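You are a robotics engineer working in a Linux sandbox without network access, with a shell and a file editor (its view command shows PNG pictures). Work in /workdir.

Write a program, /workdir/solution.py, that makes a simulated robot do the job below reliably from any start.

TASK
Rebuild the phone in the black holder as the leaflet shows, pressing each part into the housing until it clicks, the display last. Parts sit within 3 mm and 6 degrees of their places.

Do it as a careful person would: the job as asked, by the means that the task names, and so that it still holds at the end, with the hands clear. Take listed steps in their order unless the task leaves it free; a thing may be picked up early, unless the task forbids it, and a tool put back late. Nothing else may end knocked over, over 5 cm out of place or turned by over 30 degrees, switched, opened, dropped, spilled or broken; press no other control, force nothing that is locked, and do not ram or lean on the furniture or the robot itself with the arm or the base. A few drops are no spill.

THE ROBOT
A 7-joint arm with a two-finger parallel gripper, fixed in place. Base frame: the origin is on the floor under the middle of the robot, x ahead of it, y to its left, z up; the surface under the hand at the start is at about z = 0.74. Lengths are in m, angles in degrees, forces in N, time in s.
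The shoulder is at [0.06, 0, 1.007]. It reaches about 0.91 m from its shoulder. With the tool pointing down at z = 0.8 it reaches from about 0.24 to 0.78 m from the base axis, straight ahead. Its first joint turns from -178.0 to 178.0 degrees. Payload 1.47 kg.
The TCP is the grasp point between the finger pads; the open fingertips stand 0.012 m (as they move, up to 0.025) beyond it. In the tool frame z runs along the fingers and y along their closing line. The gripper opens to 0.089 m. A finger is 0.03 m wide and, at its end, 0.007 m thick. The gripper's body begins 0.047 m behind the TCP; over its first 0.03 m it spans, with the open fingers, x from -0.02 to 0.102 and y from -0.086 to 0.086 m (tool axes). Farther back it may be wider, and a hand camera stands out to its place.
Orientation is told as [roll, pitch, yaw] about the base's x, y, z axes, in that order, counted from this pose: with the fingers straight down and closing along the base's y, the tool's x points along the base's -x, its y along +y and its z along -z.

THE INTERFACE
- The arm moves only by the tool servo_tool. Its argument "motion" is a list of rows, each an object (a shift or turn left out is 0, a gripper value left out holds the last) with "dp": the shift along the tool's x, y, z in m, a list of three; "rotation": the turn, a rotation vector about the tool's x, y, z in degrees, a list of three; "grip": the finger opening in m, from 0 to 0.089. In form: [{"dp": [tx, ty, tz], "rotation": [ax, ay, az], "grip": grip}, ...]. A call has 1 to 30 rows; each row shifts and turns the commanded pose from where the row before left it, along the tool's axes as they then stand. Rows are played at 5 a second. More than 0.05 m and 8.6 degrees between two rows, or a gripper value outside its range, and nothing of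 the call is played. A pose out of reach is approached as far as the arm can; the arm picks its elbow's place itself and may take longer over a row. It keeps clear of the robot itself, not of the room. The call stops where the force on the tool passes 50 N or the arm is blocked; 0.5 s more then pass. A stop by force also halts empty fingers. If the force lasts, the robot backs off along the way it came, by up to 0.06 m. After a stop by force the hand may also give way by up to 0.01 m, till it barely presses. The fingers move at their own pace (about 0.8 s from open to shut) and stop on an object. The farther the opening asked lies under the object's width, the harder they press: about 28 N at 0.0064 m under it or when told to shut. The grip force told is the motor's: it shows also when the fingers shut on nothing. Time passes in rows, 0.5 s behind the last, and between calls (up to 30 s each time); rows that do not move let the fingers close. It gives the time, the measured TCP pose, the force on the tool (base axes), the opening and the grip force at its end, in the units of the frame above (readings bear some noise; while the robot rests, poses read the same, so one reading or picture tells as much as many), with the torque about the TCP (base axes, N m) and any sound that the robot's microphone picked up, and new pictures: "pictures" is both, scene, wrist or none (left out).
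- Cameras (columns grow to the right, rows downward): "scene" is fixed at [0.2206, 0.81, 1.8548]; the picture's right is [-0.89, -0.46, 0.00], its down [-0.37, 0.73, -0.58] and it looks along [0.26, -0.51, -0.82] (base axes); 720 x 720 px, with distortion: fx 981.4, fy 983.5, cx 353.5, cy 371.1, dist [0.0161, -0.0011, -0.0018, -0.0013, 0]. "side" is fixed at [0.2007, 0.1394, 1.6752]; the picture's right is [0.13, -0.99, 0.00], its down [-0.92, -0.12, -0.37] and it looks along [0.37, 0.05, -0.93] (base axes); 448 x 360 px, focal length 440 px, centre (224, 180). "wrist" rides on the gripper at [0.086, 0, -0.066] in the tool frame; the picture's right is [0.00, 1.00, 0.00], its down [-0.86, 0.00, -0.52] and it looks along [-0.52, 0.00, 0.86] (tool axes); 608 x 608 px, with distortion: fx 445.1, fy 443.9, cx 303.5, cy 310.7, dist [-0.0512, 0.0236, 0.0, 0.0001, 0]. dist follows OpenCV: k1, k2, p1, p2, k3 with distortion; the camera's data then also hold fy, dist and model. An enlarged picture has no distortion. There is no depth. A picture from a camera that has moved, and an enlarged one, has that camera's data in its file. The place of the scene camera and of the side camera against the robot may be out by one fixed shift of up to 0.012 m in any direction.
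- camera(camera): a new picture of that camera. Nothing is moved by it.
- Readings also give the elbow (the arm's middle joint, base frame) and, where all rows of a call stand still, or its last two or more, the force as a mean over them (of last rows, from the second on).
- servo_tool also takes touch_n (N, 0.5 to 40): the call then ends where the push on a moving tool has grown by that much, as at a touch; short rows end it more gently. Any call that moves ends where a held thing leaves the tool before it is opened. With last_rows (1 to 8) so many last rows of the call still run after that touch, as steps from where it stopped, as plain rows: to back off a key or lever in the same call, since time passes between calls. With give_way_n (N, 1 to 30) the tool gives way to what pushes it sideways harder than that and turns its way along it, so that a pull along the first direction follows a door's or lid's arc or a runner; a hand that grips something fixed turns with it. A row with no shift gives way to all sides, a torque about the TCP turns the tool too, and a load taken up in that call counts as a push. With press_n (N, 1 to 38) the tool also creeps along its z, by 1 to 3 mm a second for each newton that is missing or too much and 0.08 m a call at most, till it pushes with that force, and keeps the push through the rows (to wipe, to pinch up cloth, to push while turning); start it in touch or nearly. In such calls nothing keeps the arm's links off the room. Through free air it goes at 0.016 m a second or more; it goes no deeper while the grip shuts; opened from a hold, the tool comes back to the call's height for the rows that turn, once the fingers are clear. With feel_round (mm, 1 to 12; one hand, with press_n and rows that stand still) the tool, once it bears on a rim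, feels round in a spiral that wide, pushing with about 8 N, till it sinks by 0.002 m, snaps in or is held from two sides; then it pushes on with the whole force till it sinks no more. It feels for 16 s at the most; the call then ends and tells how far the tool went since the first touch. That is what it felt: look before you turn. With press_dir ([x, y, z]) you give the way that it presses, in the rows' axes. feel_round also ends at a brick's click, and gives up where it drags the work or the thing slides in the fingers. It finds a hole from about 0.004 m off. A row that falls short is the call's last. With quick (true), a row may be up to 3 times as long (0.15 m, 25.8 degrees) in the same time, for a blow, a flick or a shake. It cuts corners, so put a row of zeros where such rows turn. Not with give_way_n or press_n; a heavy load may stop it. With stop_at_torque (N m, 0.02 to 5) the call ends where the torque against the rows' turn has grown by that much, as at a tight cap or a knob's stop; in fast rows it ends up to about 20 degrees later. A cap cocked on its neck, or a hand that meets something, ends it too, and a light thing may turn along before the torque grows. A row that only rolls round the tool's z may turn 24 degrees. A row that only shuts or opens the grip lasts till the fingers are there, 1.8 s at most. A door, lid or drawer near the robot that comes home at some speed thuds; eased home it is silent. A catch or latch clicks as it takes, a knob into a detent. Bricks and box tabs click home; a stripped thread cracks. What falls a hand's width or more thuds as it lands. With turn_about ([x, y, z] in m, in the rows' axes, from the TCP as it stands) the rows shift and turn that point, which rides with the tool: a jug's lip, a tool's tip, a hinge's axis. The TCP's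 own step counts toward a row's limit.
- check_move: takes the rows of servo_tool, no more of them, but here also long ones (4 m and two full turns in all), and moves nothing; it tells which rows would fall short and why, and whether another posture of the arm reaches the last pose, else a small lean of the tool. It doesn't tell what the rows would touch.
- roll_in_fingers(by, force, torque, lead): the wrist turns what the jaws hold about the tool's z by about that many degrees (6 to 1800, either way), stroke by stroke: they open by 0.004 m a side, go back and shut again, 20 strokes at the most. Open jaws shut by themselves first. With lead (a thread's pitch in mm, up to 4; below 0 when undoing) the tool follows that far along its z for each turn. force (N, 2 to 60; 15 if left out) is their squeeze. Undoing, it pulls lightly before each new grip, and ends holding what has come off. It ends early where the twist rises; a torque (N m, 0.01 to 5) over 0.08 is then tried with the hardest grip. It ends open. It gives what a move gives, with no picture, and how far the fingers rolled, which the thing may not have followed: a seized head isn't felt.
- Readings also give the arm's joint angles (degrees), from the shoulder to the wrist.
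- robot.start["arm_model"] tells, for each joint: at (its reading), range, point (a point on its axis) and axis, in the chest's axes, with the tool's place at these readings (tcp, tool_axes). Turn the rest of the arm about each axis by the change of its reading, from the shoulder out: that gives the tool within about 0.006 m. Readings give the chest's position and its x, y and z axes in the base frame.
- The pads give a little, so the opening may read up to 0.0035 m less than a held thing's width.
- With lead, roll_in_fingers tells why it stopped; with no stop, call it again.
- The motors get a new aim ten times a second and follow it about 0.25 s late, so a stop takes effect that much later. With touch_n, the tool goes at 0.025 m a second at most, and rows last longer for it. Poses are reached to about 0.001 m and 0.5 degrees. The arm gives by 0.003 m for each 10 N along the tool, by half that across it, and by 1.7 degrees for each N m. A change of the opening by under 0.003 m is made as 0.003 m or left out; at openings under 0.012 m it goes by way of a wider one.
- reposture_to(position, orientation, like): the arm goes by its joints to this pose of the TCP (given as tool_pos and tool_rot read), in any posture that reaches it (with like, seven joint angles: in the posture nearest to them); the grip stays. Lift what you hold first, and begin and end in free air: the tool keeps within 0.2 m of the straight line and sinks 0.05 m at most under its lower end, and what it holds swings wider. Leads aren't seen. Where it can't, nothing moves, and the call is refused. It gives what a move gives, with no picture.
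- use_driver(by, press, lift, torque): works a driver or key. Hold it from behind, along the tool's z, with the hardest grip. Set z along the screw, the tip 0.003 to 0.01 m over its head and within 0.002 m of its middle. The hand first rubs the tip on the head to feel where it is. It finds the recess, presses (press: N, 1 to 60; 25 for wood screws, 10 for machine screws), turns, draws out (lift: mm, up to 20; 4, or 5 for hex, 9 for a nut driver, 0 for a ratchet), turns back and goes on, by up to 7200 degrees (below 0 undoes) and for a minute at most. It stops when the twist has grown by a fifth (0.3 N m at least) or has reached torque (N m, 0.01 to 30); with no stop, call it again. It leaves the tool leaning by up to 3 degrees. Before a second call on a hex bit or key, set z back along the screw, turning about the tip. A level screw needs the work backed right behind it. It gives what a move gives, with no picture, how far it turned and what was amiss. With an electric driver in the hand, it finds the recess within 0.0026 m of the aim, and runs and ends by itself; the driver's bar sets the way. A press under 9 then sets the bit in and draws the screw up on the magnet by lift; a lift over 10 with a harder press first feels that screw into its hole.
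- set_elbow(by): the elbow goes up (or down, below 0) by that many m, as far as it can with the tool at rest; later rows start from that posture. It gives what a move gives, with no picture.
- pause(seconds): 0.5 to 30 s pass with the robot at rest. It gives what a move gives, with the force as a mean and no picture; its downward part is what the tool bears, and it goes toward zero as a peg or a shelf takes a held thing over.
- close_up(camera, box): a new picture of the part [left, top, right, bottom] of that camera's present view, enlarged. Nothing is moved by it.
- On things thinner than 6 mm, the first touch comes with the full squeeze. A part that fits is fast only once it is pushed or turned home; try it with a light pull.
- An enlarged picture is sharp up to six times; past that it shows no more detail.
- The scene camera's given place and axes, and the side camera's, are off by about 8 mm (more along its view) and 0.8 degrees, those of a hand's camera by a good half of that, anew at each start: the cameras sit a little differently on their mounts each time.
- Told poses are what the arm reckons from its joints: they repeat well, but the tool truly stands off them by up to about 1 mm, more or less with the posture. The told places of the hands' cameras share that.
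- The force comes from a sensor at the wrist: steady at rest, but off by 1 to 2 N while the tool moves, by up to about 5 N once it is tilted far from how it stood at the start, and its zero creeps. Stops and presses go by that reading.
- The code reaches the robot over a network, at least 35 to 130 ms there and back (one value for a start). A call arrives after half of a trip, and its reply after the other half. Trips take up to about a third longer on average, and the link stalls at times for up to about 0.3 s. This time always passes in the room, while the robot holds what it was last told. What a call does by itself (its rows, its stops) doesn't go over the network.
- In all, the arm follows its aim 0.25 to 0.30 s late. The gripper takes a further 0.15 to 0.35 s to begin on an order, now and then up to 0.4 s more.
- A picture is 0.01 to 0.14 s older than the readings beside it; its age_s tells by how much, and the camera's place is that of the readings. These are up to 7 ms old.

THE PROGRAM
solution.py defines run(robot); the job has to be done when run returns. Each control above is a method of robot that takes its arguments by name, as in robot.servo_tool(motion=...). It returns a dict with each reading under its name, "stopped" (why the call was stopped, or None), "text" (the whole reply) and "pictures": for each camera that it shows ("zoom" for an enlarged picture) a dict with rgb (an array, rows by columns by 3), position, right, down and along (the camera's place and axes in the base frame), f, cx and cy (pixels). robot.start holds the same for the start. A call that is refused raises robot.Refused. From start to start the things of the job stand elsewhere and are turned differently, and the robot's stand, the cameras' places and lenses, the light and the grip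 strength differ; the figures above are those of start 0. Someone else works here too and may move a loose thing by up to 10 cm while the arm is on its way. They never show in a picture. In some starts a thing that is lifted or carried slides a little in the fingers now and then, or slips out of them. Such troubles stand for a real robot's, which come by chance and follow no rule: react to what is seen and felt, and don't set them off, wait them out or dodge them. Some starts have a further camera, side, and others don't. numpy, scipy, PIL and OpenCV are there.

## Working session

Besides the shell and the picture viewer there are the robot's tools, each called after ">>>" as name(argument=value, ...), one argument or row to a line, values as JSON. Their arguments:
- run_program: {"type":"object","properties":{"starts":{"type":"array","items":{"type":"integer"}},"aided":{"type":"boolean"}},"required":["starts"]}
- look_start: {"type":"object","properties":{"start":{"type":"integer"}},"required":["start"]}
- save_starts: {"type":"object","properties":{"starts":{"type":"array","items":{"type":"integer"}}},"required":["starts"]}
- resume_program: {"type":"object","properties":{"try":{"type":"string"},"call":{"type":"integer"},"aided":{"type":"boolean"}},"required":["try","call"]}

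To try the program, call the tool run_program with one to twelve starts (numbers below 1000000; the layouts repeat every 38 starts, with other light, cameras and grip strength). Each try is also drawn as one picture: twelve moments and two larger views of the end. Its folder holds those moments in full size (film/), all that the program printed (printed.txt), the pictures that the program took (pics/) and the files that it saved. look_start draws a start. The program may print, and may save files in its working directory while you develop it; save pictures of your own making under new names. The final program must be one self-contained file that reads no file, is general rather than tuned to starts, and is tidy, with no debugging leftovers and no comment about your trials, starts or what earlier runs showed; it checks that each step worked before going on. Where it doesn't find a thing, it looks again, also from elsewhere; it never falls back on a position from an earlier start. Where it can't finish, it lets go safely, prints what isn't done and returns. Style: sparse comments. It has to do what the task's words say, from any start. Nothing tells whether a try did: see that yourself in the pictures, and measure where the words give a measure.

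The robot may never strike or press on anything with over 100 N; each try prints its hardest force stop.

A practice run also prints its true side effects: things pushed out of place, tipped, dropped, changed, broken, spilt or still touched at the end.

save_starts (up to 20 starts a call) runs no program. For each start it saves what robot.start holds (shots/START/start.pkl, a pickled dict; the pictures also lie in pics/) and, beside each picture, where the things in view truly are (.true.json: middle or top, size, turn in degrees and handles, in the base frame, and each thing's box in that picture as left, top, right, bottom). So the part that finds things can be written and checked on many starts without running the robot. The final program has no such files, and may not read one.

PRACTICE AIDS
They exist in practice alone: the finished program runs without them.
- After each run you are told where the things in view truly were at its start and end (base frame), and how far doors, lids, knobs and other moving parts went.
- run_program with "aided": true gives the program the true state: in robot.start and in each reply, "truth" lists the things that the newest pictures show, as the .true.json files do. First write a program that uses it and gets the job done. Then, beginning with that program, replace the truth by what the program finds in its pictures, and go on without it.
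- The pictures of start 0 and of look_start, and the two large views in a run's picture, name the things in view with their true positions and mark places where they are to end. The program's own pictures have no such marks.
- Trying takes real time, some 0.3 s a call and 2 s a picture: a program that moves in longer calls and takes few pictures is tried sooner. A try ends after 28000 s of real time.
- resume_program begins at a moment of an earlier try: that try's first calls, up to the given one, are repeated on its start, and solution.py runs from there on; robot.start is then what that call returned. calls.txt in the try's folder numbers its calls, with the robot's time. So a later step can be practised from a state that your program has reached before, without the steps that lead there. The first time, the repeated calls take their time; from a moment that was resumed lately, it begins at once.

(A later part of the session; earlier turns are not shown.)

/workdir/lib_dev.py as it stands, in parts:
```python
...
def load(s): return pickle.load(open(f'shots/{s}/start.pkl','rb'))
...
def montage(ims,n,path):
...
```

```bash
cd /workdir && ls && cat src/a_geom.py src/b_parts.py
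```

```text
an.py
an4.py
ba.py
base0.py
cal0.py
cal1.py
dev.py
exp.py
fit0.py
fit1.py
fit2.py
fit3.py
lib_dev.py
m.png
m2.png
mm.py
off.py
pics
rect0.py
runs
shots
solution.py
src
start0
t1.py
t2.py
t3.py
t4.py
t5.py
t6.py
t7.py
t8.py
truthtab.py
"""Rebuilds the phone in its holder. Lengths are in mm, angles in degrees, poses are 4x4 matrices."""
import copy
import itertools
from collections import namedtuple

import cv2
import numpy as np
from scipy.optimize import least_squares
from scipy.spatial.transform import Rotation


class Trouble(Exception):
    """A step did not work."""


# ---------------------------------------------------------------- geometry

def shift(x=0.0, y=0.0, z=0.0):
    pose = np.eye(4)
    pose[:3, 3] = x, y, z
    return pose


def turn(x=0.0, y=0.0, z=0.0):
    pose = np.eye(4)
    pose[:3, :3] = cv2.Rodrigues(np.radians([x, y, z], dtype=float))[0]
    return pose


def from_vector(v):
    return shift(*v[:3]) @ turn(*v[3:6])


def to_vector(pose):
    return np.r_[pose[:3, 3], Rotation.from_matrix(pose[:3, :3]).as_rotvec(degrees=True)]


def inv(pose):
    out = np.eye(4)
    out[:3, :3] = pose[:3, :3].T
    out[:3, 3] = -pose[:3, 3] @ pose[:3, :3]
    return out


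def apply(pose, points):
    return np.asarray(points, float) @ pose[:3, :3].T + pose[:3, 3]


def norm(v):
    return np.linalg.norm(v, axis=-1)


def wrap(angle, period=360.0):
    return (angle + period / 2) % period - period / 2


def heading(v):
    return np.degrees(np.arctan2(v[1], v[0]))


def yaw_of(pose):
    return heading(pose[:2, 0])


def tilt_of(pose):
    return np.degrees(np.arccos(min(1.0, abs(pose[2, 2]))))


def lying(x, y, z, yaw):
    return shift(x, y, z) @ turn(z=yaw)


def gap(a, b):
    """Distance and angle between two poses."""
    v = to_vector(inv(a) @ b)
    return norm(v[:3]), norm(v[3:])


def lattice(*axes):
    return np.stack(np.meshgrid(*axes, indexing="ij"), -1).reshape(-1, len(axes)).astype(float)


# ---------------------------------------------------------------- the parts

COLOURS = {
    "black": (30, 30, 32), "grey": (95, 95, 105), "silver": (160, 160, 162), "gold": (190, 150, 35),
    "orange": (175, 85, 15), "green": (15, 85, 40), "navy": (25, 55, 135), "red": (190, 35, 30),
}

# A rounded rectangle on a part's top at height z; a pocket also has the height of its rim.
Mark = namedtuple("Mark", "colour x y w h r z rim", defaults=(None,))


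def outline(x, y, w, h, r, step):
    """Points and outward normals along a rounded rectangle."""
    points, normals = [], []
    for k in range(4):
        n = np.array([np.cos(k * np.pi / 2), np.sin(k * np.pi / 2)]).round()
        t = np.array([-n[1], n[0]])
        out, half = abs(n) @ [w / 2, h / 2], abs(t) @ [w / 2, h / 2] - r
        count = int(round(2 * half / step))
        for s in (np.arange(count) + 0.5) / max(count, 1) * 2 - 1:
            points.append(n * out + t * half * s)
            normals.append(n)
        count = int(round(r * np.pi / 2 / step))
        for a in (np.arange(count) + 0.5) / max(count, 1) * np.pi / 2:
            normals.append(n * np.cos(a) + t * np.sin(a))
            points.append(n * (out - r) + t * half + r * normals[-1])
    return np.array(points) + [x, y], np.array(normals)


def outside_by(points, x, y, w, h, r):
    """Signed distance of points from a rounded rectangle."""
    q = abs(points[..., :2] - [x, y]) - [w / 2 - r, h / 2 - r]
    return norm(np.maximum(q, 0)) + np.minimum(q.max(-1), 0) - r


class Part:
    """A part's look. Its frame lies in the middle of its underside, y toward the phone's camera end."""

    def __init__(self, name, size, colour, marks, period=360, use_outline=False):
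        self.name, self.colour, self.period = name, colour, period
        self.w, self.h, self.thick, self.r = size
        self.marks = [Mark(*m) for m in marks]
        self.radius = np.hypot(self.w, self.h) / 2
        self.big = self.radius > 30
        rows = []
        for i, m in enumerate(self.marks):
            points, normals = outline(*m[1:6], min((m.w + m.h) / 14, 2.0))
            under = [u.colour for u in self.marks[:i] if outside_by(np.array(m[1:3]), *u[1:6]) < 0]
            contrast = np.subtract(COLOURS[(under or [colour])[-1]], COLOURS[m.colour])
            rows += [[*p, *n, m.rim or m.z, m.z, *contrast / norm(contrast), i] for p, n in zip(points, normals)]
        if use_outline:
            points, normals = outline(0, 0, self.w, self.h, self.r, min((self.w + self.h) / 30, 3.0))
            rows += [[*p, *n, 0.4, self.thick - 0.4, 0, 0, 0, -1] for p, n in zip(points, normals)]
        # x, y, normal, height seen from outside and from inside, colour step going out, mark number
        self.edges = np.array(rows)

    def __repr__(self):
        return self.name


HOLDER = Part("holder", (103.3, 175.2, 14.4, 5.8), "black", [
    ("gold", 0, 80, 66.2, 12.2, 0.6, 14),
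    *[("silver", x, y, 7.2, 7.2, 3.6, 15.1) for x in (-44, 44) for y in (-80, 80)],
    *[("black", x, y, 2.4, 2.4, 1.2, 16) for x in (-44, 44) for y in (-80, 80)]], use_outline=True)
HOUSING = Part("housing", (60, 128, 5.2, 6), "black", [
    ("silver", 0, 0, 60, 128, 6.1, 5.2), ("black", 0, 0, 56.6, 124.6, 4.4, 5.2),
    ("silver", -11.3, 2.5, 32.66, 82.66, 0.6, 1.2, 3.1), ("silver", 17.7, 2.5, 19.66, 82.66, 0.6, 1.2, 3.1),
    ("silver", -20.5, 55, 10.66, 10.66, 0.6, 1.2, 3.1), ("silver", -1, 55, 20.66, 10.66, 0.6, 1.2, 3.1),
    ("silver", 19.5, 53.5, 14.66, 14.66, 0.6, 1.2, 3.1), ("silver", -21, -51.5, 11.6, 11.6, 5.8, 1.2, 3.1),
    ("silver", -4, -51.5, 16.66, 18.66, 0.6, 1.2, 3.1), ("silver", 17, -51.5, 20.66, 18.66, 0.6, 1.2, 3.1),
    ("black", 19.5, 53.5, 8.9, 8.9, 4.45, 1.2)])
BOARD = Part("main board", (19, 82, 2.4, 1), "green", [
    ("silver", 0, -33, 13, 11, 0.4, 2.6), ("black", 0, -14, 11, 7, 0.3, 2.5), ("black", 0, -3, 11, 11, 0.3, 2.5),
    ("black", 0, 11.5, 9, 6, 0.3, 2.5), ("black", 0, 28, 12, 5, 0.3, 2.45), ("gold", 0, 28, 10, 1.5, 0.3, 2.45),
    ("gold", 0, 19.75, 5, 4, 1.4, 4.2), ("gold", 0, 36.25, 5, 4, 1.4, 4.2)], use_outline=True)
BATTERY = Part("battery", (32, 82, 4.6, 1.5), "black", [
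    ("gold", 0, -36, 30, 8, 0.4, 4.65), ("silver", 0, 5, 13.1, 21.1, 0.4, 4.65)], use_outline=True)
SELFIE = Part("selfie camera", (10, 10, 4.6, 1), "black", [], 90, use_outline=True)
EARPIECE = Part("earpiece", (20, 10, 4.6, 1.5), "grey", [("black", 0, 0, 14, 3.5, 1.7, 4.7)], 180)
CAMERA = Part("main camera", (14, 14, 4.8, 1.5), "silver", [
    ("orange", 0, 0, 11, 11, 0.3, 4.9), ("black", 0, 0, 5, 5, 0.3, 4.9)], 90)
MOTOR = Part("vibration motor", (11, 11, 4.2, 5.5), "gold", [("black", 0, 0, 7.2, 7.2, 3.6, 4.3)], 0)
CHARGER = Part("charging module", (16, 18, 4.2, 1), "navy", [
    ("gold", 0, 5.5, 10, 2, 0.3, 4.3), ("silver", 0, -5.2, 8.4, 7.6, 0.8, 4.3)])
SPEAKER = Part("loudspeaker", (20, 18, 4.6, 1.8), "black", [("silver", 0, 0, 13, 11, 1.8, 4.7)], 180)
LINK = Part("display link", (15, 9, 2.2, 0.8), "orange", [("gold", 0, 0, 11, 5, 0.3, 2.3)], 180)
SHIELD = Part("shield can", (16, 26, 2.6, 1), "silver", [
    ("black", x, y, 1.2, 1.2, 0.6, 2.7) for x in (-4, 4) for y in (-9, -3, 3, 9)], 180)
BRACKET = Part("motor bracket", (32, 12, 1.2, 1.6), "silver", [
    ("black", x, 0, 2.2, 2.2, 1.1, 1.3) for x in (-13.5, 13.5)], 180)
COVER = Part("link cover", (17, 23, 1.2, 1.6), "silver", [("black", 0, y, 2.2, 2.2, 1.1, 1.3) for y in (-9, 9)], 180)
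DISPLAY = Part("display", (60, 128, 4.6, 7), "black", [
    ("red", 25, 58, 8, 9, 0.4, 4.7), ("silver", 0, 56.5, 12, 1.8, 0.9, 4.7)], use_outline=True)

# The leaflet's order, with each part's place in the housing.
SEATS = {
    BOARD: (17.7, 2.5, 1.2), BATTERY: (-11.3, 2.5, 1.2),
    SELFIE: (-20.5, 55, 1.2), EARPIECE: (-1, 55, 1.2), CAMERA: (19.5, 53.5, 1.2),
    MOTOR: (-21, -51.5, 1.2), CHARGER: (-4, -51.5, 1.2), SPEAKER: (17, -51.5, 1.2),
    LINK: (17.7, 30.5, 3.6), SHIELD: (17.7, -5.5, 3.6),
    BRACKET: (-11, -51.5, 5.4), COVER: (17.7, 30.5, 5.6),
    DISPLAY: (0, 0, 5.2),
}


def assembly(parts):
    """The look of the housing with these parts in it."""
    whole = copy.copy(HOUSING)
    for part in parts:
        x, y, z = SEATS[part]
        bare = outside_by(whole.edges, x, y, part.w, part.h, part.r) > 1.2
        marks = part.edges[part.edges[:, 9] >= 0] + [x, y, 0, 0, z, z, 0, 0, 0, 0]
        whole.edges = np.r_[whole.edges[bare], marks]
    return whole
```

```bash
cd /workdir && cat src/c_view.py src/d_hand.py
```

```text
# ---------------------------------------------------------------- pictures

class View:
    """A picture with its camera; mount corrects the told place of the camera."""

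    def __init__(self, picture, mount=np.eye(4)):
        self.rgb = np.ascontiguousarray(picture["rgb"], np.float32)
        self.told = shift(*np.multiply(picture["position"], 1000.0))
        axes = np.array([picture["right"], picture["down"], picture["along"]], float).T
        self.told[:3, :3] = Rotation.from_matrix(axes).as_matrix()
        self.pose = self.told @ mount
        self.f = np.array([picture["f"], picture.get("fy", picture["f"])], float)
        self.centre = np.array([picture["cx"], picture["cy"]]) - 0.5
        self.dist = picture.get("dist")
        self.clear = np.ones(self.rgb.shape[:2], np.uint8)
        self.blurred = {}

    def project(self, points):
        c = apply(inv(self.pose), points)
        xy = np.clip(c[..., :2] / np.maximum(c[..., 2:], 1.0), -2, 2)
        if self.dist is not None:
            k1, k2, p1, p2, k3 = self.dist
            x, y = xy[..., 0], xy[..., 1]
            r2 = x * x + y * y
            g = 1 + r2 * (k1 + r2 * (k2 + r2 * k3))
            xy = np.stack([x * g + 2 * p1 * x * y + p2 * (r2 + 2 * x * x), y * g + p1 * (r2 + 2 * y * y) + 2 * p2 * x * y], -1)
        return xy * self.f + self.centre

    def scale_at(self, points):
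        """Pixels to the mm."""
        return self.f[0] / np.maximum(apply(inv(self.pose), points)[..., 2], 1.0)

    def hide(self, corners):
        cv2.fillConvexPoly(self.clear, cv2.convexHull(self.project(corners).round().astype(np.int32)), 0)

    def sample(self, uv, blur):
        """Colours at a 2-D array of picture points, and whether they can be seen."""
        blur = max(round(blur * 2) / 2, 0.5)
        if blur not in self.blurred:
            self.blurred[blur] = cv2.GaussianBlur(self.rgb, (0, 0), blur)
        uv = uv.astype(np.float32)
        return (cv2.remap(self.blurred[blur], uv, None, cv2.INTER_LINEAR, borderMode=cv2.BORDER_REPLICATE),
                cv2.remap(self.clear, uv, None, cv2.INTER_NEAREST) > 0)


Edges = namedtuple("Edges", "view index points found across seen")


def find_edges(view, part, pose, reach):
    """Looks for each of the part's edges within reach of where this pose puts it."""
    e = part.edges
    eye = apply(inv(pose), view.pose[:3, 3])
    points = np.c_[e[:, :2], np.where(((eye[:2] - e[:, :2]) * e[:, 2:4]).sum(1) > 0, e[:, 4], e[:, 5])]
    normals = np.c_[e[:, 2:4], np.zeros(len(e))]
    uv = view.project(apply(pose, points))
    along = view.project(apply(pose, points + 0.1 * np.cross([0, 0, 1], normals))) - uv
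    along /= np.maximum(norm(along), 1e-9)[:, None]
    across = along[:, ::-1] * [-1, 1]
    scale = view.scale_at(apply(pose, points))
    half = max(reach * np.median(scale), 3.0)
    offsets = np.linspace(-half, half, 21)
    step = offsets[1] - offsets[0]
    line = uv[:, None] + offsets[:, None] * across[:, None]
    colours, clear = zip(*[view.sample(line + k * max(step, 1.5) * along[:, None], min(max(0.7 * step, 1.0), 3.0)) for k in (-1, 0, 1)])
    slope = np.gradient(np.mean(colours, 0), axis=1) / min(step, 1.4)
    strength = np.where(e[:, 9:] < 0, norm(slope), (slope * e[:, None, 6:9]).sum(-1))
    rows = np.arange(len(e))
    best = np.argmax((strength * clear[1] * (1 - 0.5 * (offsets / half) ** 2))[:, 1:-1], 1) + 1
    before, peak, after = (strength[rows, best + k] for k in (-1, 0, 1))
    exact = offsets[best] + step * np.clip(0.5 * (after - before) / np.maximum(2 * peak - before - after, 1e-6), -1, 1)
    seen = clear[1][:, 6:15].all(1)
    good = seen & (peak > 2.5)
    found = uv + exact[:, None] * across
    return Edges(view, rows[good], points[good], found[good], (across / scale[:, None])[good], seen)


def misfit(edges, pose):
    return ((edges.view.project(apply(pose, edges.points)) - edges.found) * edges.across).sum(1)


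Fit = namedtuple("Fit", "pose agreement visible edges")

# How far a pose may stray from the guess, in the part's axes: three shifts and three turns.
LEVEL = (9, 9, 0.001, 0.001, 0.001, 20)
RAISED = (9, 9, 9, 0.001, 0.001, 20)
FREE = (9, 9, 9, 20, 20, 20)


def fit_pose(views, part, guess, freedom=LEVEL, reach=1.2):
    """Fits the part's edges to the pictures; agreement is the share of the edges in sight that match."""
    freedom = np.array(freedom, float)
    if part.period == 0:
        freedom[5] = 0.001
    x = np.zeros(6)
    grain = max(0.06, 0.7 / max(v.scale_at(guess[:3, 3]) for v in views))
    for reach in np.geomspace(reach, 0.35, 3 if reach < 2 else 5):
        edges = [find_edges(v, part, guess @ from_vector(x), reach) for v in views]

        def errors(at):
            return np.concatenate([misfit(e, guess @ from_vector(at)) for e in edges])

        r = errors(x)
        jac = np.stack([(errors(x + d) - r) / 0.01 for d in np.eye(6) * 0.01], 1)
        move = np.zeros(6)
        for spread in np.geomspace(max(reach / 2, grain), max(reach / 6, grain), 6):
            weight = 1 / (1 + ((r + jac @ move) / spread) ** 2) ** 2 / (3 * spread) ** 2
            move = -np.linalg.solve(jac.T * weight @ jac + np.diag(freedom ** -2), jac.T @ (weight * r) + x / freedom ** 2)
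        x += move
    seen = sum(e.seen.sum() for e in edges)
    agreement = (abs(errors(x)) < 2 * grain).sum() / max(seen, 1)
    return Fit(guess @ from_vector(x), agreement, seen / len(part.edges) / len(views), edges)


def grid_on(plane, width, height, scale):
    """Points of a plane as the pixels of a picture from above."""
    xs = (np.arange(2 * int(width * scale / 2) + 1) - int(width * scale / 2)) / scale
    ys = (np.arange(2 * int(height * scale / 2) + 1) - int(height * scale / 2)) / scale
    x, y = np.meshgrid(xs, -ys)
    return apply(plane, np.stack([x, y, 0 * x], -1))


def from_above(view, plane, width, height, scale):
    points = grid_on(plane, width, height, scale)
    return (*view.sample(view.project(points), 0.4 * view.scale_at(plane[:3, 3]) / scale), points)


# ---------------------------------------------------------------- the arm

DOWN = np.diag([-1.0, 1.0, -1.0, 1.0])
SHOULDER = np.array([60.0, 0.0, 1007.0])


def tip_length(opening):
    """How far the fingertips stand beyond the TCP at this opening."""
    return np.interp(opening, [0, 10, 20, 32, 45, 60, 75, 89], [23.6, 24.4, 24.5, 24.1, 22.8, 20.5, 16.6, 11.6])


def azimuth(point):
    return heading(point[:2] - SHOULDER[:2])


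def twist_of(pose):
    """The wrist's turn: 0 with the hand camera on the far side, 180 at the last joint's end."""
    return wrap(heading(pose[:2, 1]) + 90 - azimuth(pose[:3, 3]))


def upright(point, twist=0.0, lean=0.0):
    """A tool pose pointing down at this point, leaning outward by lean."""
    return shift(*point) @ turn(z=azimuth(np.asarray(point))) @ turn(y=-lean) @ turn(z=180 + twist) @ DOWN


class Hand:
    def __init__(self, robot):
        self.robot = robot
        self.heard = ""
        self.note(robot.start)
        self.aim = self.pose.copy()
        self.chance = np.random.default_rng(0)

    def note(self, reply):
        self.reply = reply
        self.pose = shift(*np.multiply(reply["tool_pos"], 1000.0))
        self.pose[:3, :3] = Rotation.from_euler("xyz", reply["tool_rot"], degrees=True).as_matrix() @ DOWN[:3, :3]
        self.opening = reply["grip_width"] * 1000.0
        self.squeeze = reply["finger_force"]
        self.force = np.array(reply.get("mean force", reply["ft_force"]), float)
        self.stopped = reply["stopped"]
        self.heard += reply["text"]

    def play(self, poses, grip=None, **options):
        """Runs through the poses, one a row. Returns whether it got to the end."""
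        for first in range(0, len(poses), 30):
            rows, last = [], self.aim
            for pose in poses[first:first + 30]:
                v = to_vector(inv(last) @ pose)
                rows.append({"dp": (v[:3] / 1000).tolist(), "rotation": v[3:].tolist()})
                last = pose
            if grip is not None and first == 0:
                rows[0]["grip"] = float(np.clip(grip, 0, 89)) / 1000
            self.note(self.robot.servo_tool(motion=rows, **options))
            if self.stopped:
                way = last[:3, 3] - self.aim[:3, 3]
                way /= max(norm(way), 1e-9)
                self.aim = shift(*way * (way @ (self.pose[:3, 3] - self.aim[:3, 3]))) @ self.aim
            else:
                self.aim = last
            off, angle = gap(self.aim, self.pose)
            if off > 1.5 + 0.4 * norm(self.force) or angle > 1.5:
                self.aim = self.pose.copy()
                return False
            if self.stopped:
                return False
        return True

    def line(self, goal, step=40.0, start=None):
        start = self.aim if start is None else start
        v = to_vector(inv(start) @ goal)
        n = int(max(norm(v[:3]) / step, norm(v[3:]) / 8.0) - 1e-6) + 1
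        return [start @ from_vector(v * k / n) for k in range(1, n + 1)]

    def move(self, goal, step=40.0, **options):
        return self.play(self.line(goal, step), **options)

    def settle(self, goal, across=1.0, up=1.0, angle=0.6, grip=None):
        """Comes to rest at goal. The arm stops a little off by chance, so it steps back and tries again."""
        way = self.line(goal, 20)
        for _ in range(10):
            if not self.play(way + [goal] * 2, grip):
                return False
            miss = self.pose[:3, 3] - goal[:3, 3]
            self.aim = self.aim @ from_vector(to_vector(inv(self.aim) @ self.pose) * np.repeat([0.5, 0.25], 3))
            if norm(miss[:2]) < across and abs(miss[2]) < up and gap(goal, self.pose)[1] < angle:
                break
            way, grip = [shift(z=2) @ goal @ from_vector(self.chance.uniform(-1, 1, 6) * [1.5, 1.5, 1, 0.7, 0.7, 0.7]), goal], None
        self.tries = _ + 1
        return True

    def grip(self, opening):
        self.play([self.aim] * 3, grip=opening)

    def reposture(self, goal):
        angles = Rotation.from_matrix((goal @ DOWN)[:3, :3]).as_euler("xyz", degrees=True)
        like = [float(azimuth(goal[:3, 3])), 10, 0, 100, 0, 70, float(-twist_of(goal))]
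        self.note(self.robot.reposture_to(position=(goal[:3, 3] / 1000).tolist(), orientation=angles.tolist(), like=like))
        self.aim = goal.copy()
```

```bash
cd /workdir && cat exp.py dev.py t8.py off.py lib_dev.py mm.py; head -c 600 truthtab.py
```

```text
MOUNT=from_vector([-3.45,-1.29,-7.15,-.77,.34,-.28])
INTOOL=None
class X:
    def __init__(s,robot):
        s.robot=robot
        robot.start.setdefault('pictures',{}); 
        if 'scene' not in robot.start['pictures']: robot.start['pictures']['scene']={'right':SCENE_RIGHT}
        s.h=Hand(robot); s.n=0
    def look(s,pts,name,margin=4):
        h=s.h
        c=apply(inv(h.pose@INTOOL@MOUNT),pts); uv=WF*c[:,:2]/c[:,2:]+WC
        lo,hi=uv.min(0),uv.max(0); k=min(303,max(51,(hi-lo).max()/2+margin*WF/c[:,2].mean()))
        u,v=np.clip((lo+hi)/2,k,608-k)
        z=dict(s.robot.close_up(camera='wrist',box=[int(u-k),int(v-k),int(u-k)+int(2*k),int(v-k)+int(2*k)])['pictures']['zoom'])
        z['tool']=h.pose;z['aim']=h.aim;z['joints']=h.reply['joint angles'];z['opening']=h.opening
        pickle.dump(z,open(name+'.pkl','wb'))
        v=View(z,MOUNT); v.tool=v.told@inv(INTOOL); tip=tip_length(h.opening); o=h.opening/2
        for sg in (-1,1):
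            v.hide(apply(v.tool,lattice([-16,16],[sg*(o-.1),sg*(o+10)],[tip-40,tip+1])))
            v.hide(apply(v.tool,lattice([-14,20],[sg*o,sg*(o+18)],[tip-70,tip-20])))
        return v
    def corners(s,part,pose): return apply(pose,lattice([-part.w/2,part.w/2],[-part.h/2,part.h/2],[0,part.thick]))
    def find(s,part,guess,name,freedom=RAISED,reach=3):
        v=s.look(s.corners(part,guess),name); f=fit_pose([v],part,guess,LEVEL,reach); f=fit_pose([v],part,f.pose,freedom,1.5)
        print(name,part,to_vector(f.pose),round(f.agreement,2),round(f.visible,2)); return f.pose,v
    def down(s,dist,n=2,step=1.0):
        h=s.h; h.move(shift(z=-dist)@h.aim,step,touch_n=n); show(h,'down'); return h.pose[2,3]-tip_length(h.opening)
    def truth(s,*names):
        t={t['name']:t for t in s.robot.camera(camera='side')['truth']}
        for n in names: print(n,{k:v for k,v in t.get(n,{}).items() if k not in('name','size','box')})
def hold(part,depth,opening,ang=90,at=(0,0)):
    """tool pose in the part frame; ang 90/-90 closes along x, 0/180 along y"""
    return shift(*at,part.thick-depth+tip_length(opening))@turn(z=ang)@DOWN
# [0.34 0.37 0.17 0.06 0.05 0.04]
INTOOL=from_vector([86.556, -0.021, -67.156, -24.38, -24.432, 87.609])
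SCENE_RIGHT= [0.7255, -0.6883, 0.0]
WF=445.1;WC=np.array([303.5,310.7])
def swing(h,goal):
    """travel with the twist interpolated through its allowed range"""
    a,b=twist_of(h.aim),twist_of(goal)
    if abs(a-b)>150: h.move(upright((h.aim[:3,3]+goal[:3,3])/2,(a+b)/2))
    h.move(goal,25)
def pick(x,part,P,ang,depth,tag,at=(0,0)):
    h=x.h; w=part.w if abs(ang)==90 else part.h
    G=hold(part,depth,w,ang,at)
    h.move(shift(z=max(0,800-h.aim[2,3]))@h.aim,grip=0)
    swing(h,shift(z=25)@P@G)
    h.settle(shift(z=6)@P@G)
    top=x.down(9); print('top',top)
    P=P.copy(); P[2,3]=top-part.thick+CAMZ
    h.move(shift(z=6)@h.aim); h.grip(w+10)
    P1,v=x.find(part,P,tag+'0'); P=fit_pose([v],part,P,LEVEL,3).pose
    h.settle(shift(z=-CAMZ)@P@G,up=.2); show(h,'at'); print('depth',top-(h.pose[2,3]-tip_length(w)),h.tries)
    h.grip(w-2); show(h,'grip'); assert h.opening>w-1
    h.grip(w-6); show(h,'grip'); assert h.opening>w-1.5
    h.move(shift(z=25)@h.aim,10); show(h,'lift')
    Q=shift(z=25)@P; v=x.look(x.corners(part,Q),tag+'h'); f=fit_pose([v],part,Q,FREE if part.big else LEVEL,2)
    print('lifted',to_vector(inv(Q)@f.pose),round(f.agreement,2),round(f.visible,2),'in tool',(inv(v.tool)@f.pose)[:3,3])
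    return inv(f.pose)@h.pose
def align(x,part,G,PH,seat,tag,hover=6,off=np.eye(4)):
    h=x.h; S=PH@seat
    swing(h,shift(z=22)@S@G)
    phone=assembly(list(SEATS)[:list(SEATS).index(part)])
    for k in range(6):
        h.settle(shift(z=hover)@S@off@G,across=.4 if k else 1)
        Q=h.pose@inv(G)
        if k==0 and part is not DISPLAY:
            v=x.look(x.corners(HOUSING,PH),tag+'w'); v.hide(x.corners(part,Q)); g=fit_pose([v],phone,PH,RAISED,1.5); S=g.pose@seat
            print('housing',to_vector(inv(PH)@g.pose),round(g.agreement,2),round(g.visible,2))
        v=x.look(x.corners(part,Q),tag+'1')
        f=fit_pose([v],part,Q,FREE if part.big else LEVEL,1)
        if f.agreement>.6: Q=f.pose
        r=to_vector(inv(S@off)@Q)
        print('inhand',to_vector(G@inv(h.pose)@f.pose),round(f.agreement,2),round(f.visible,2),'rel',r,h.tries)
        G=inv(Q)@h.pose
        if norm(r[:2])<.4: break
    return S,G
def put(x,part,G,S,PH,tag):
    h=x.h; w=h.opening
    z=x.down(8,2); print('tip over floor',round(z+CAMZ-PH[2,3]-1.2,2))
    Q,v=x.find(part,h.pose@inv(G),tag+'3',FREE if part.big else LEVEL); print('rel',to_vector(inv(S)@Q))
    h.grip(w+4); show(h,'open')
    h.settle(shift(z=15)@h.aim)
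    Q,v=x.find(part,S,tag+'4',FREE if part.big else (.2,.2,9,1,1,5)); print('rel',to_vector(inv(S)@Q))
def press(x,part,S,PH,ang,tag,forces=(4,7,10,15,25),at=(0,0)):
    h=x.h; GP=hold(part,0,0,ang,at)
    h.settle(shift(z=6)@S@GP,grip=0)
    z=x.down(9,2); print('tip over floor',round(z+CAMZ-PH[2,3]-1.2,2))
    for n in forces:
        h.play([h.aim]*4,press_n=n); h.aim=h.pose.copy()
        print('  press',n,h.force,h.pose[:2,3],'tip',round(h.pose[2,3]-tip_length(0)+CAMZ-PH[2,3]-1.2,2), h.reply.get('heard',''))
    h.move(shift(z=35)@h.aim); h.aim=h.pose.copy(); h.settle(shift(z=15)@S@GP,grip=30); h.grip(30)
    Q,v=x.find(part,S,tag+'5',FREE if part.big else (.2,.2,9,1,1,5)); print('rel',to_vector(inv(S)@Q))
def install(x,part,P,seat,ang,depth,tag,PH,press_ang=None):
    G=pick(x,part,P,ang,depth,tag)
    S,G=align(x,part,G,PH,seat,tag)
    put(x,part,G,S,PH,tag)
    press(x,part,S,PH,ang if press_ang is None else press_ang,tag)
CAMZ=0.4
PH=lying(609.09,-108.48,755.35,-89.95)
import pickle
KN={'stopped', 'text', 'time_s', 'tool_pos', 'tool_rot', 'ft_force', 'moment', 'grip_width', 'finger_force', 'joint angles', 'elbow', 'chest position', 'chest axes', 'truth', 'pictures', 'arm_model',"joints allow a turn about the tool's z of",'mean force'}
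np.set_printoptions(precision=2,suppress=True,linewidth=200)
def show(h,tag='',j=False):
    r=h.reply
    print(tag,r['time_s'],h.pose[:3,3],'err',to_vector(inv(h.aim)@h.pose)[:3],'F',h.force,'M',r['moment'],'g',round(h.opening,1),h.squeeze,r['joint angles'] if j else '',(r['stopped'] or '')[:40],{k:v for k,v in r.items() if k not in KN and not k.startswith('stopped')} or '')
INTOOL=from_vector([86.46,0,-67.1,-24.39,-24.39,87.58])
def run(robot):
    h=Hand(robot); s,C,B,yaw=TAB[tuple(map(float,robot.start['tool_pos']))]; C=np.array(C)
    r=(C-SHOULDER)*[1,1,0]; r/=norm(r); t=np.cross([0,0,1],r)
    h.reposture(upright(SHOULDER+400*r+[0,0,50]))
    def view(P,tw,lean,d,ang,size,name,pitch=0):
        R=upright(P,tw,lean)@turn(y=pitch); ray=R[:3,:3]@[-np.sin(np.radians(ang)),0,np.cos(np.radians(ang))]
        g=R.copy(); g[:3,3]=np.array(P)-ray*d-R[:3,:3]@INTOOL[:3,3]
        if abs(twist_of(g)-twist_of(h.aim))>150: h.move(upright(h.aim[:3,3],(twist_of(g)+twist_of(h.aim))/2))
        h.play(h.line(g)+[g]*3); show(h,name,1)
        if size is None: z=dict(robot.camera(camera='wrist')['pictures']['wrist'])
        else:
            c=apply(inv(h.pose@INTOOL),P); u,v=445*c[:2]/c[2]+[303,310]; k=min(303,max(51,445*size/2/c[2]))
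            u=np.clip(u,k,608-k);v=np.clip(v,k,608-k)
            z=dict(robot.close_up(camera='wrist',box=[int(u-k),int(v-k),int(u-k)+int(2*k),int(v-k)+int(2*k)])['pictures']['zoom'])
        z['tool']=h.pose;z['aim']=h.aim;z['joints']=h.reply['joint angles'];z['opening']=h.opening
        pickle.dump(z,open(name+'.pkl','wb'))
    view(C+20*r,0,25,430,22,None,'over')
    view(C+190*t,0,25,340,20,None,'left')
    view(C-190*t,0,25,340,20,None,'right')
    view(B,0,45 if norm(B[:2]-SHOULDER[:2])>700 else 20,260,15,170,'bat')
    for k,(tw,lean,d,ang) in enumerate([(-100,0,260,22),(0,20,260,22),(100,0,260,22)]): view(C,tw,lean,d,ang,290,f'cal{k}')
import glob as _g
for _f in sorted(_g.glob('/workdir/src/*.py')): exec(compile(open(_f).read(),_f,'exec'))
from lib_dev import *
np.set_printoptions(precision=2,suppress=True,linewidth=200)
def L(run,n): return pickle.load(open(_g.glob(f'/workdir/runs/{run}*/{n}.pkl')[0],'rb'))
def draw(view,part,pose,im=None,k=1):
    im=cv2.resize((255*(view.rgb/255)**.75).astype(np.uint8),None,fx=k,fy=k) if im is None else im
    e=find_edges(view,part,pose,0.35); r=misfit(e,pose)
    for u,rr in zip(view.project(apply(pose,e.points)),r):
        cv2.circle(im,tuple(((u+.5)*k-.5).round().astype(int)),1,(0,255,0) if abs(rr)<0.15 else (255,0,0),-1)
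    return im
import pickle, json, numpy as np, cv2
from PIL import Image
def load(s): return pickle.load(open(f'shots/{s}/start.pkl','rb'))
def truth(s):
    t={}
    import glob
    for f in glob.glob(f'shots/{s}/pics/*.true.json'):
        for th in json.load(open(f))['things']: t[th['name']]=th
    return t
def montage(ims,n,path):
    h=max(i.shape[0] for i in ims);w=max(i.shape[1] for i in ims)
    r=(len(ims)+n-1)//n
    M=np.zeros((r*h,n*w,3),np.uint8)
    for k,i in enumerate(ims):
        if i.ndim==2: i=np.dstack([i]*3)
        M[(k//n)*h:(k//n)*h+i.shape[0],(k%n)*w:(k%n)*w+i.shape[1]]=i
    Image.fromarray(M).save(path)
import sys
from off import *
run=sys.argv[1]; ns=sys.argv[2:]
ims=[L(run,n)['rgb'] for n in ns]
if len(ims)>6: ims=[cv2.resize(i,(480,480),interpolation=cv2.INTER_AREA) for i in ims]
montage([(255*(i/255)**.7).astype(np.uint8) for i in ims],3 if len(ims)<=6 else 4,'m.png')
nan=float("nan")
TAB={(0.4255, -0.1494, 1.0202): (0, [605.0, 157.0, 744.0], [436.0, 208.0, 742.0], -88.0), (0.2674, -0.4397, 0.9947): (1, [271.0, -506.0, 744.0], [582.0, -526.0, 752.0], -156.0), (0.4322, -0.2483, 1.077): (2, [628.0, 87.0, 744.0], [786.0, 413.0, 750.0], -109.0), (0.4552, -0.2019, 1.0698): (3, [313.0, -470.0, 744.0], [304.0, -666.0, 742.0], 161.0), (0.4718, 0.2247, 1.0898): (4, [513.0, 219.0, 744.0], [731.0, 545.0, 742.0], -72.0), (0.2567, -0.357, 1.0041): (5, [193.0, -556.0, 744.0], [253.0, -297.0, 742.0], -179.0), (0.2693, 0.3682, 1.0237): (6, [563.0, 233.0, 744.0], [433.0, 53
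```

```bash
cd /workdir && cat > v1.py <<'EOF'
from off import *
def P(s,n): return pickle.load(open(f'runs/016_start{s}/{n}.pkl','rb'))
import sys
ims=[]
for s in map(int,sys.argv[1:]):
    for n in ['over','left','right']:
        ims.append(P(s,n)['rgb'])
montage(ims,3,'m.png')
EOF
python v1.py 2 14
```

```text
(no output)
```

View /workdir/m.png

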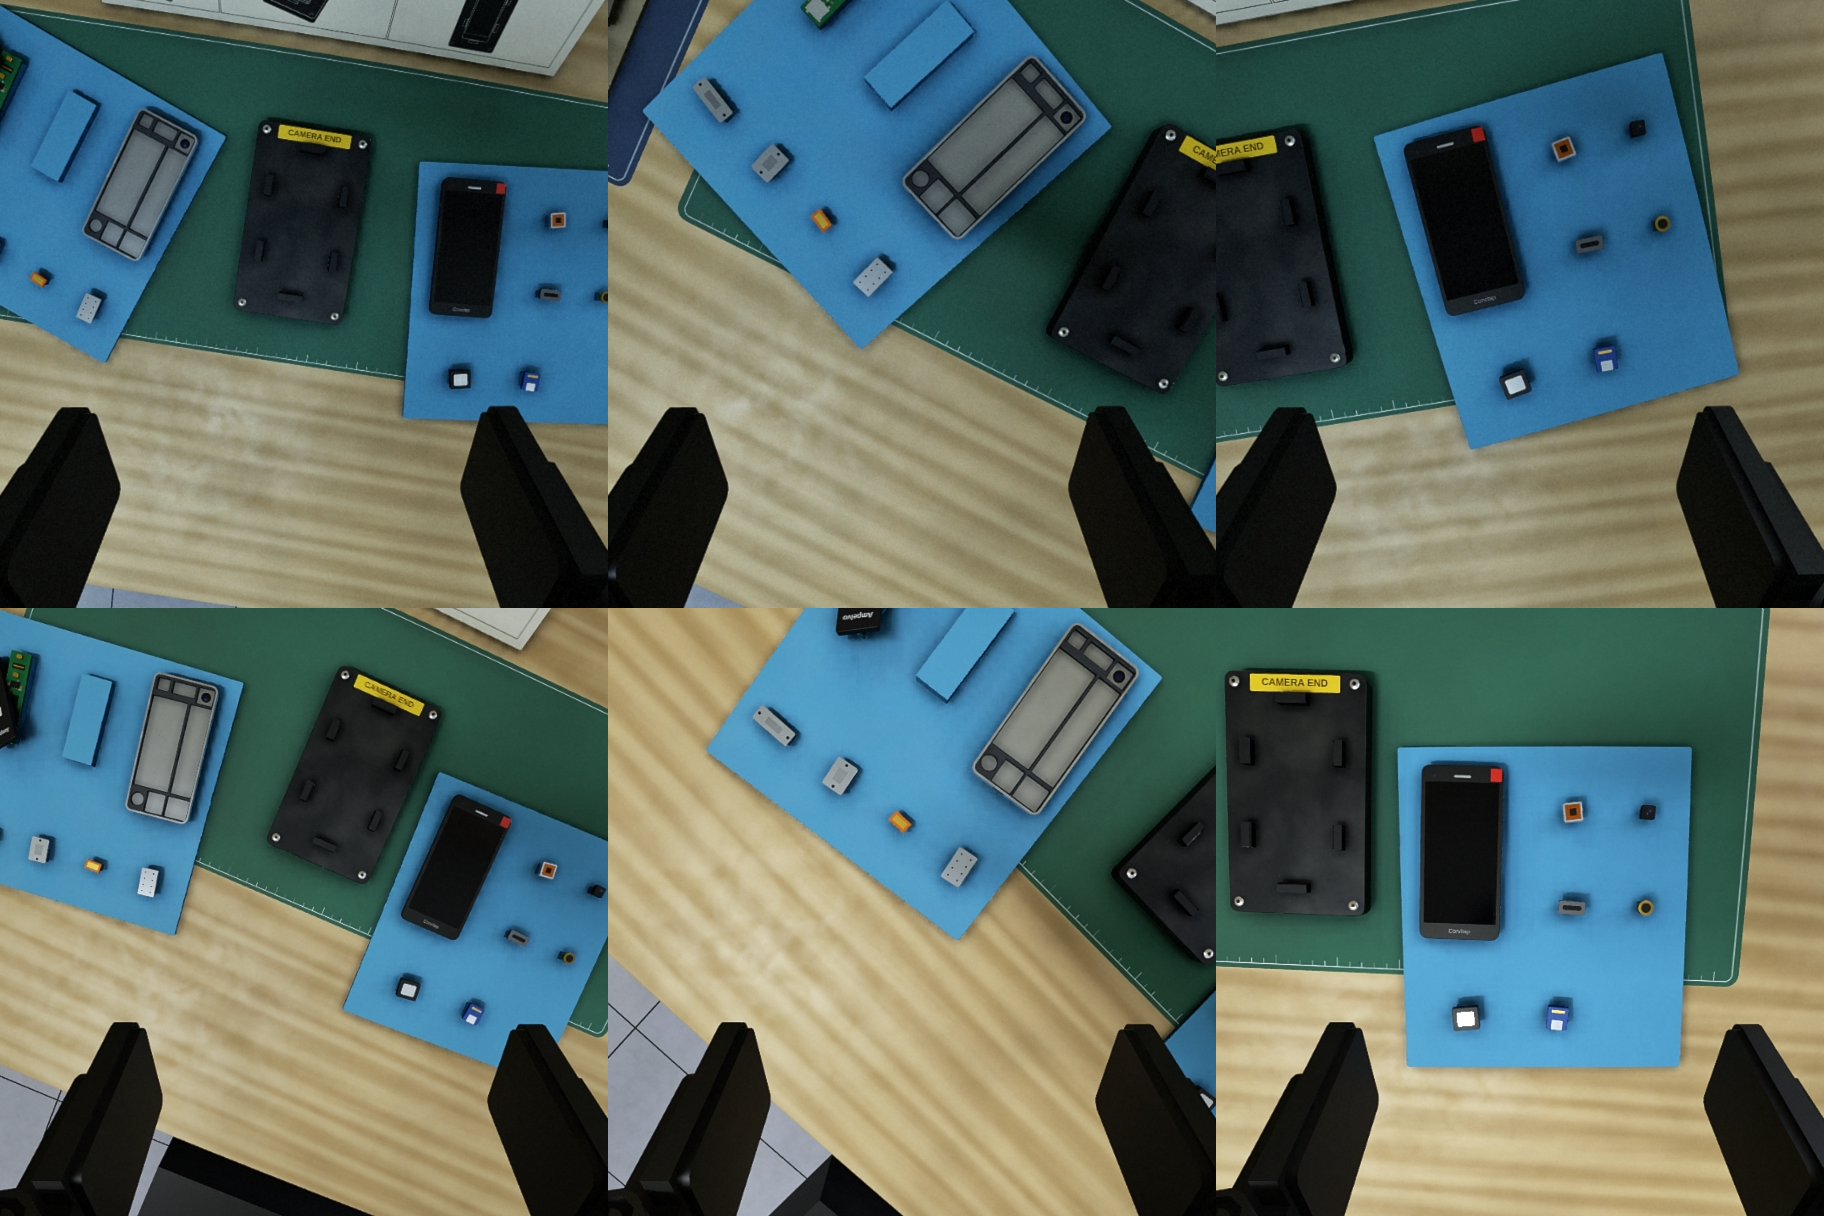

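```bash
cd /workdir && cat > v1.py <<'EOF'
from off import *
def P(s,n): return pickle.load(open(f'runs/016_start{s}/{n}.pkl','rb'))
import sys
ims=[]
for s in [2,3,4,7,8,11,14,17,18,20,25,28]:
    im=cv2.resize(P(s,sys.argv[1])['rgb'],(450,450),interpolation=cv2.INTER_AREA)
    im=(255*(im/255)**.75).astype(np.uint8)
    cv2.putText(im,str(s),(5,20),0,.7,(255,0,0),2)
    ims.append(im)
montage(ims,4,'m.png')
EOF
python v1.py bat
```

```text
(no output)
```

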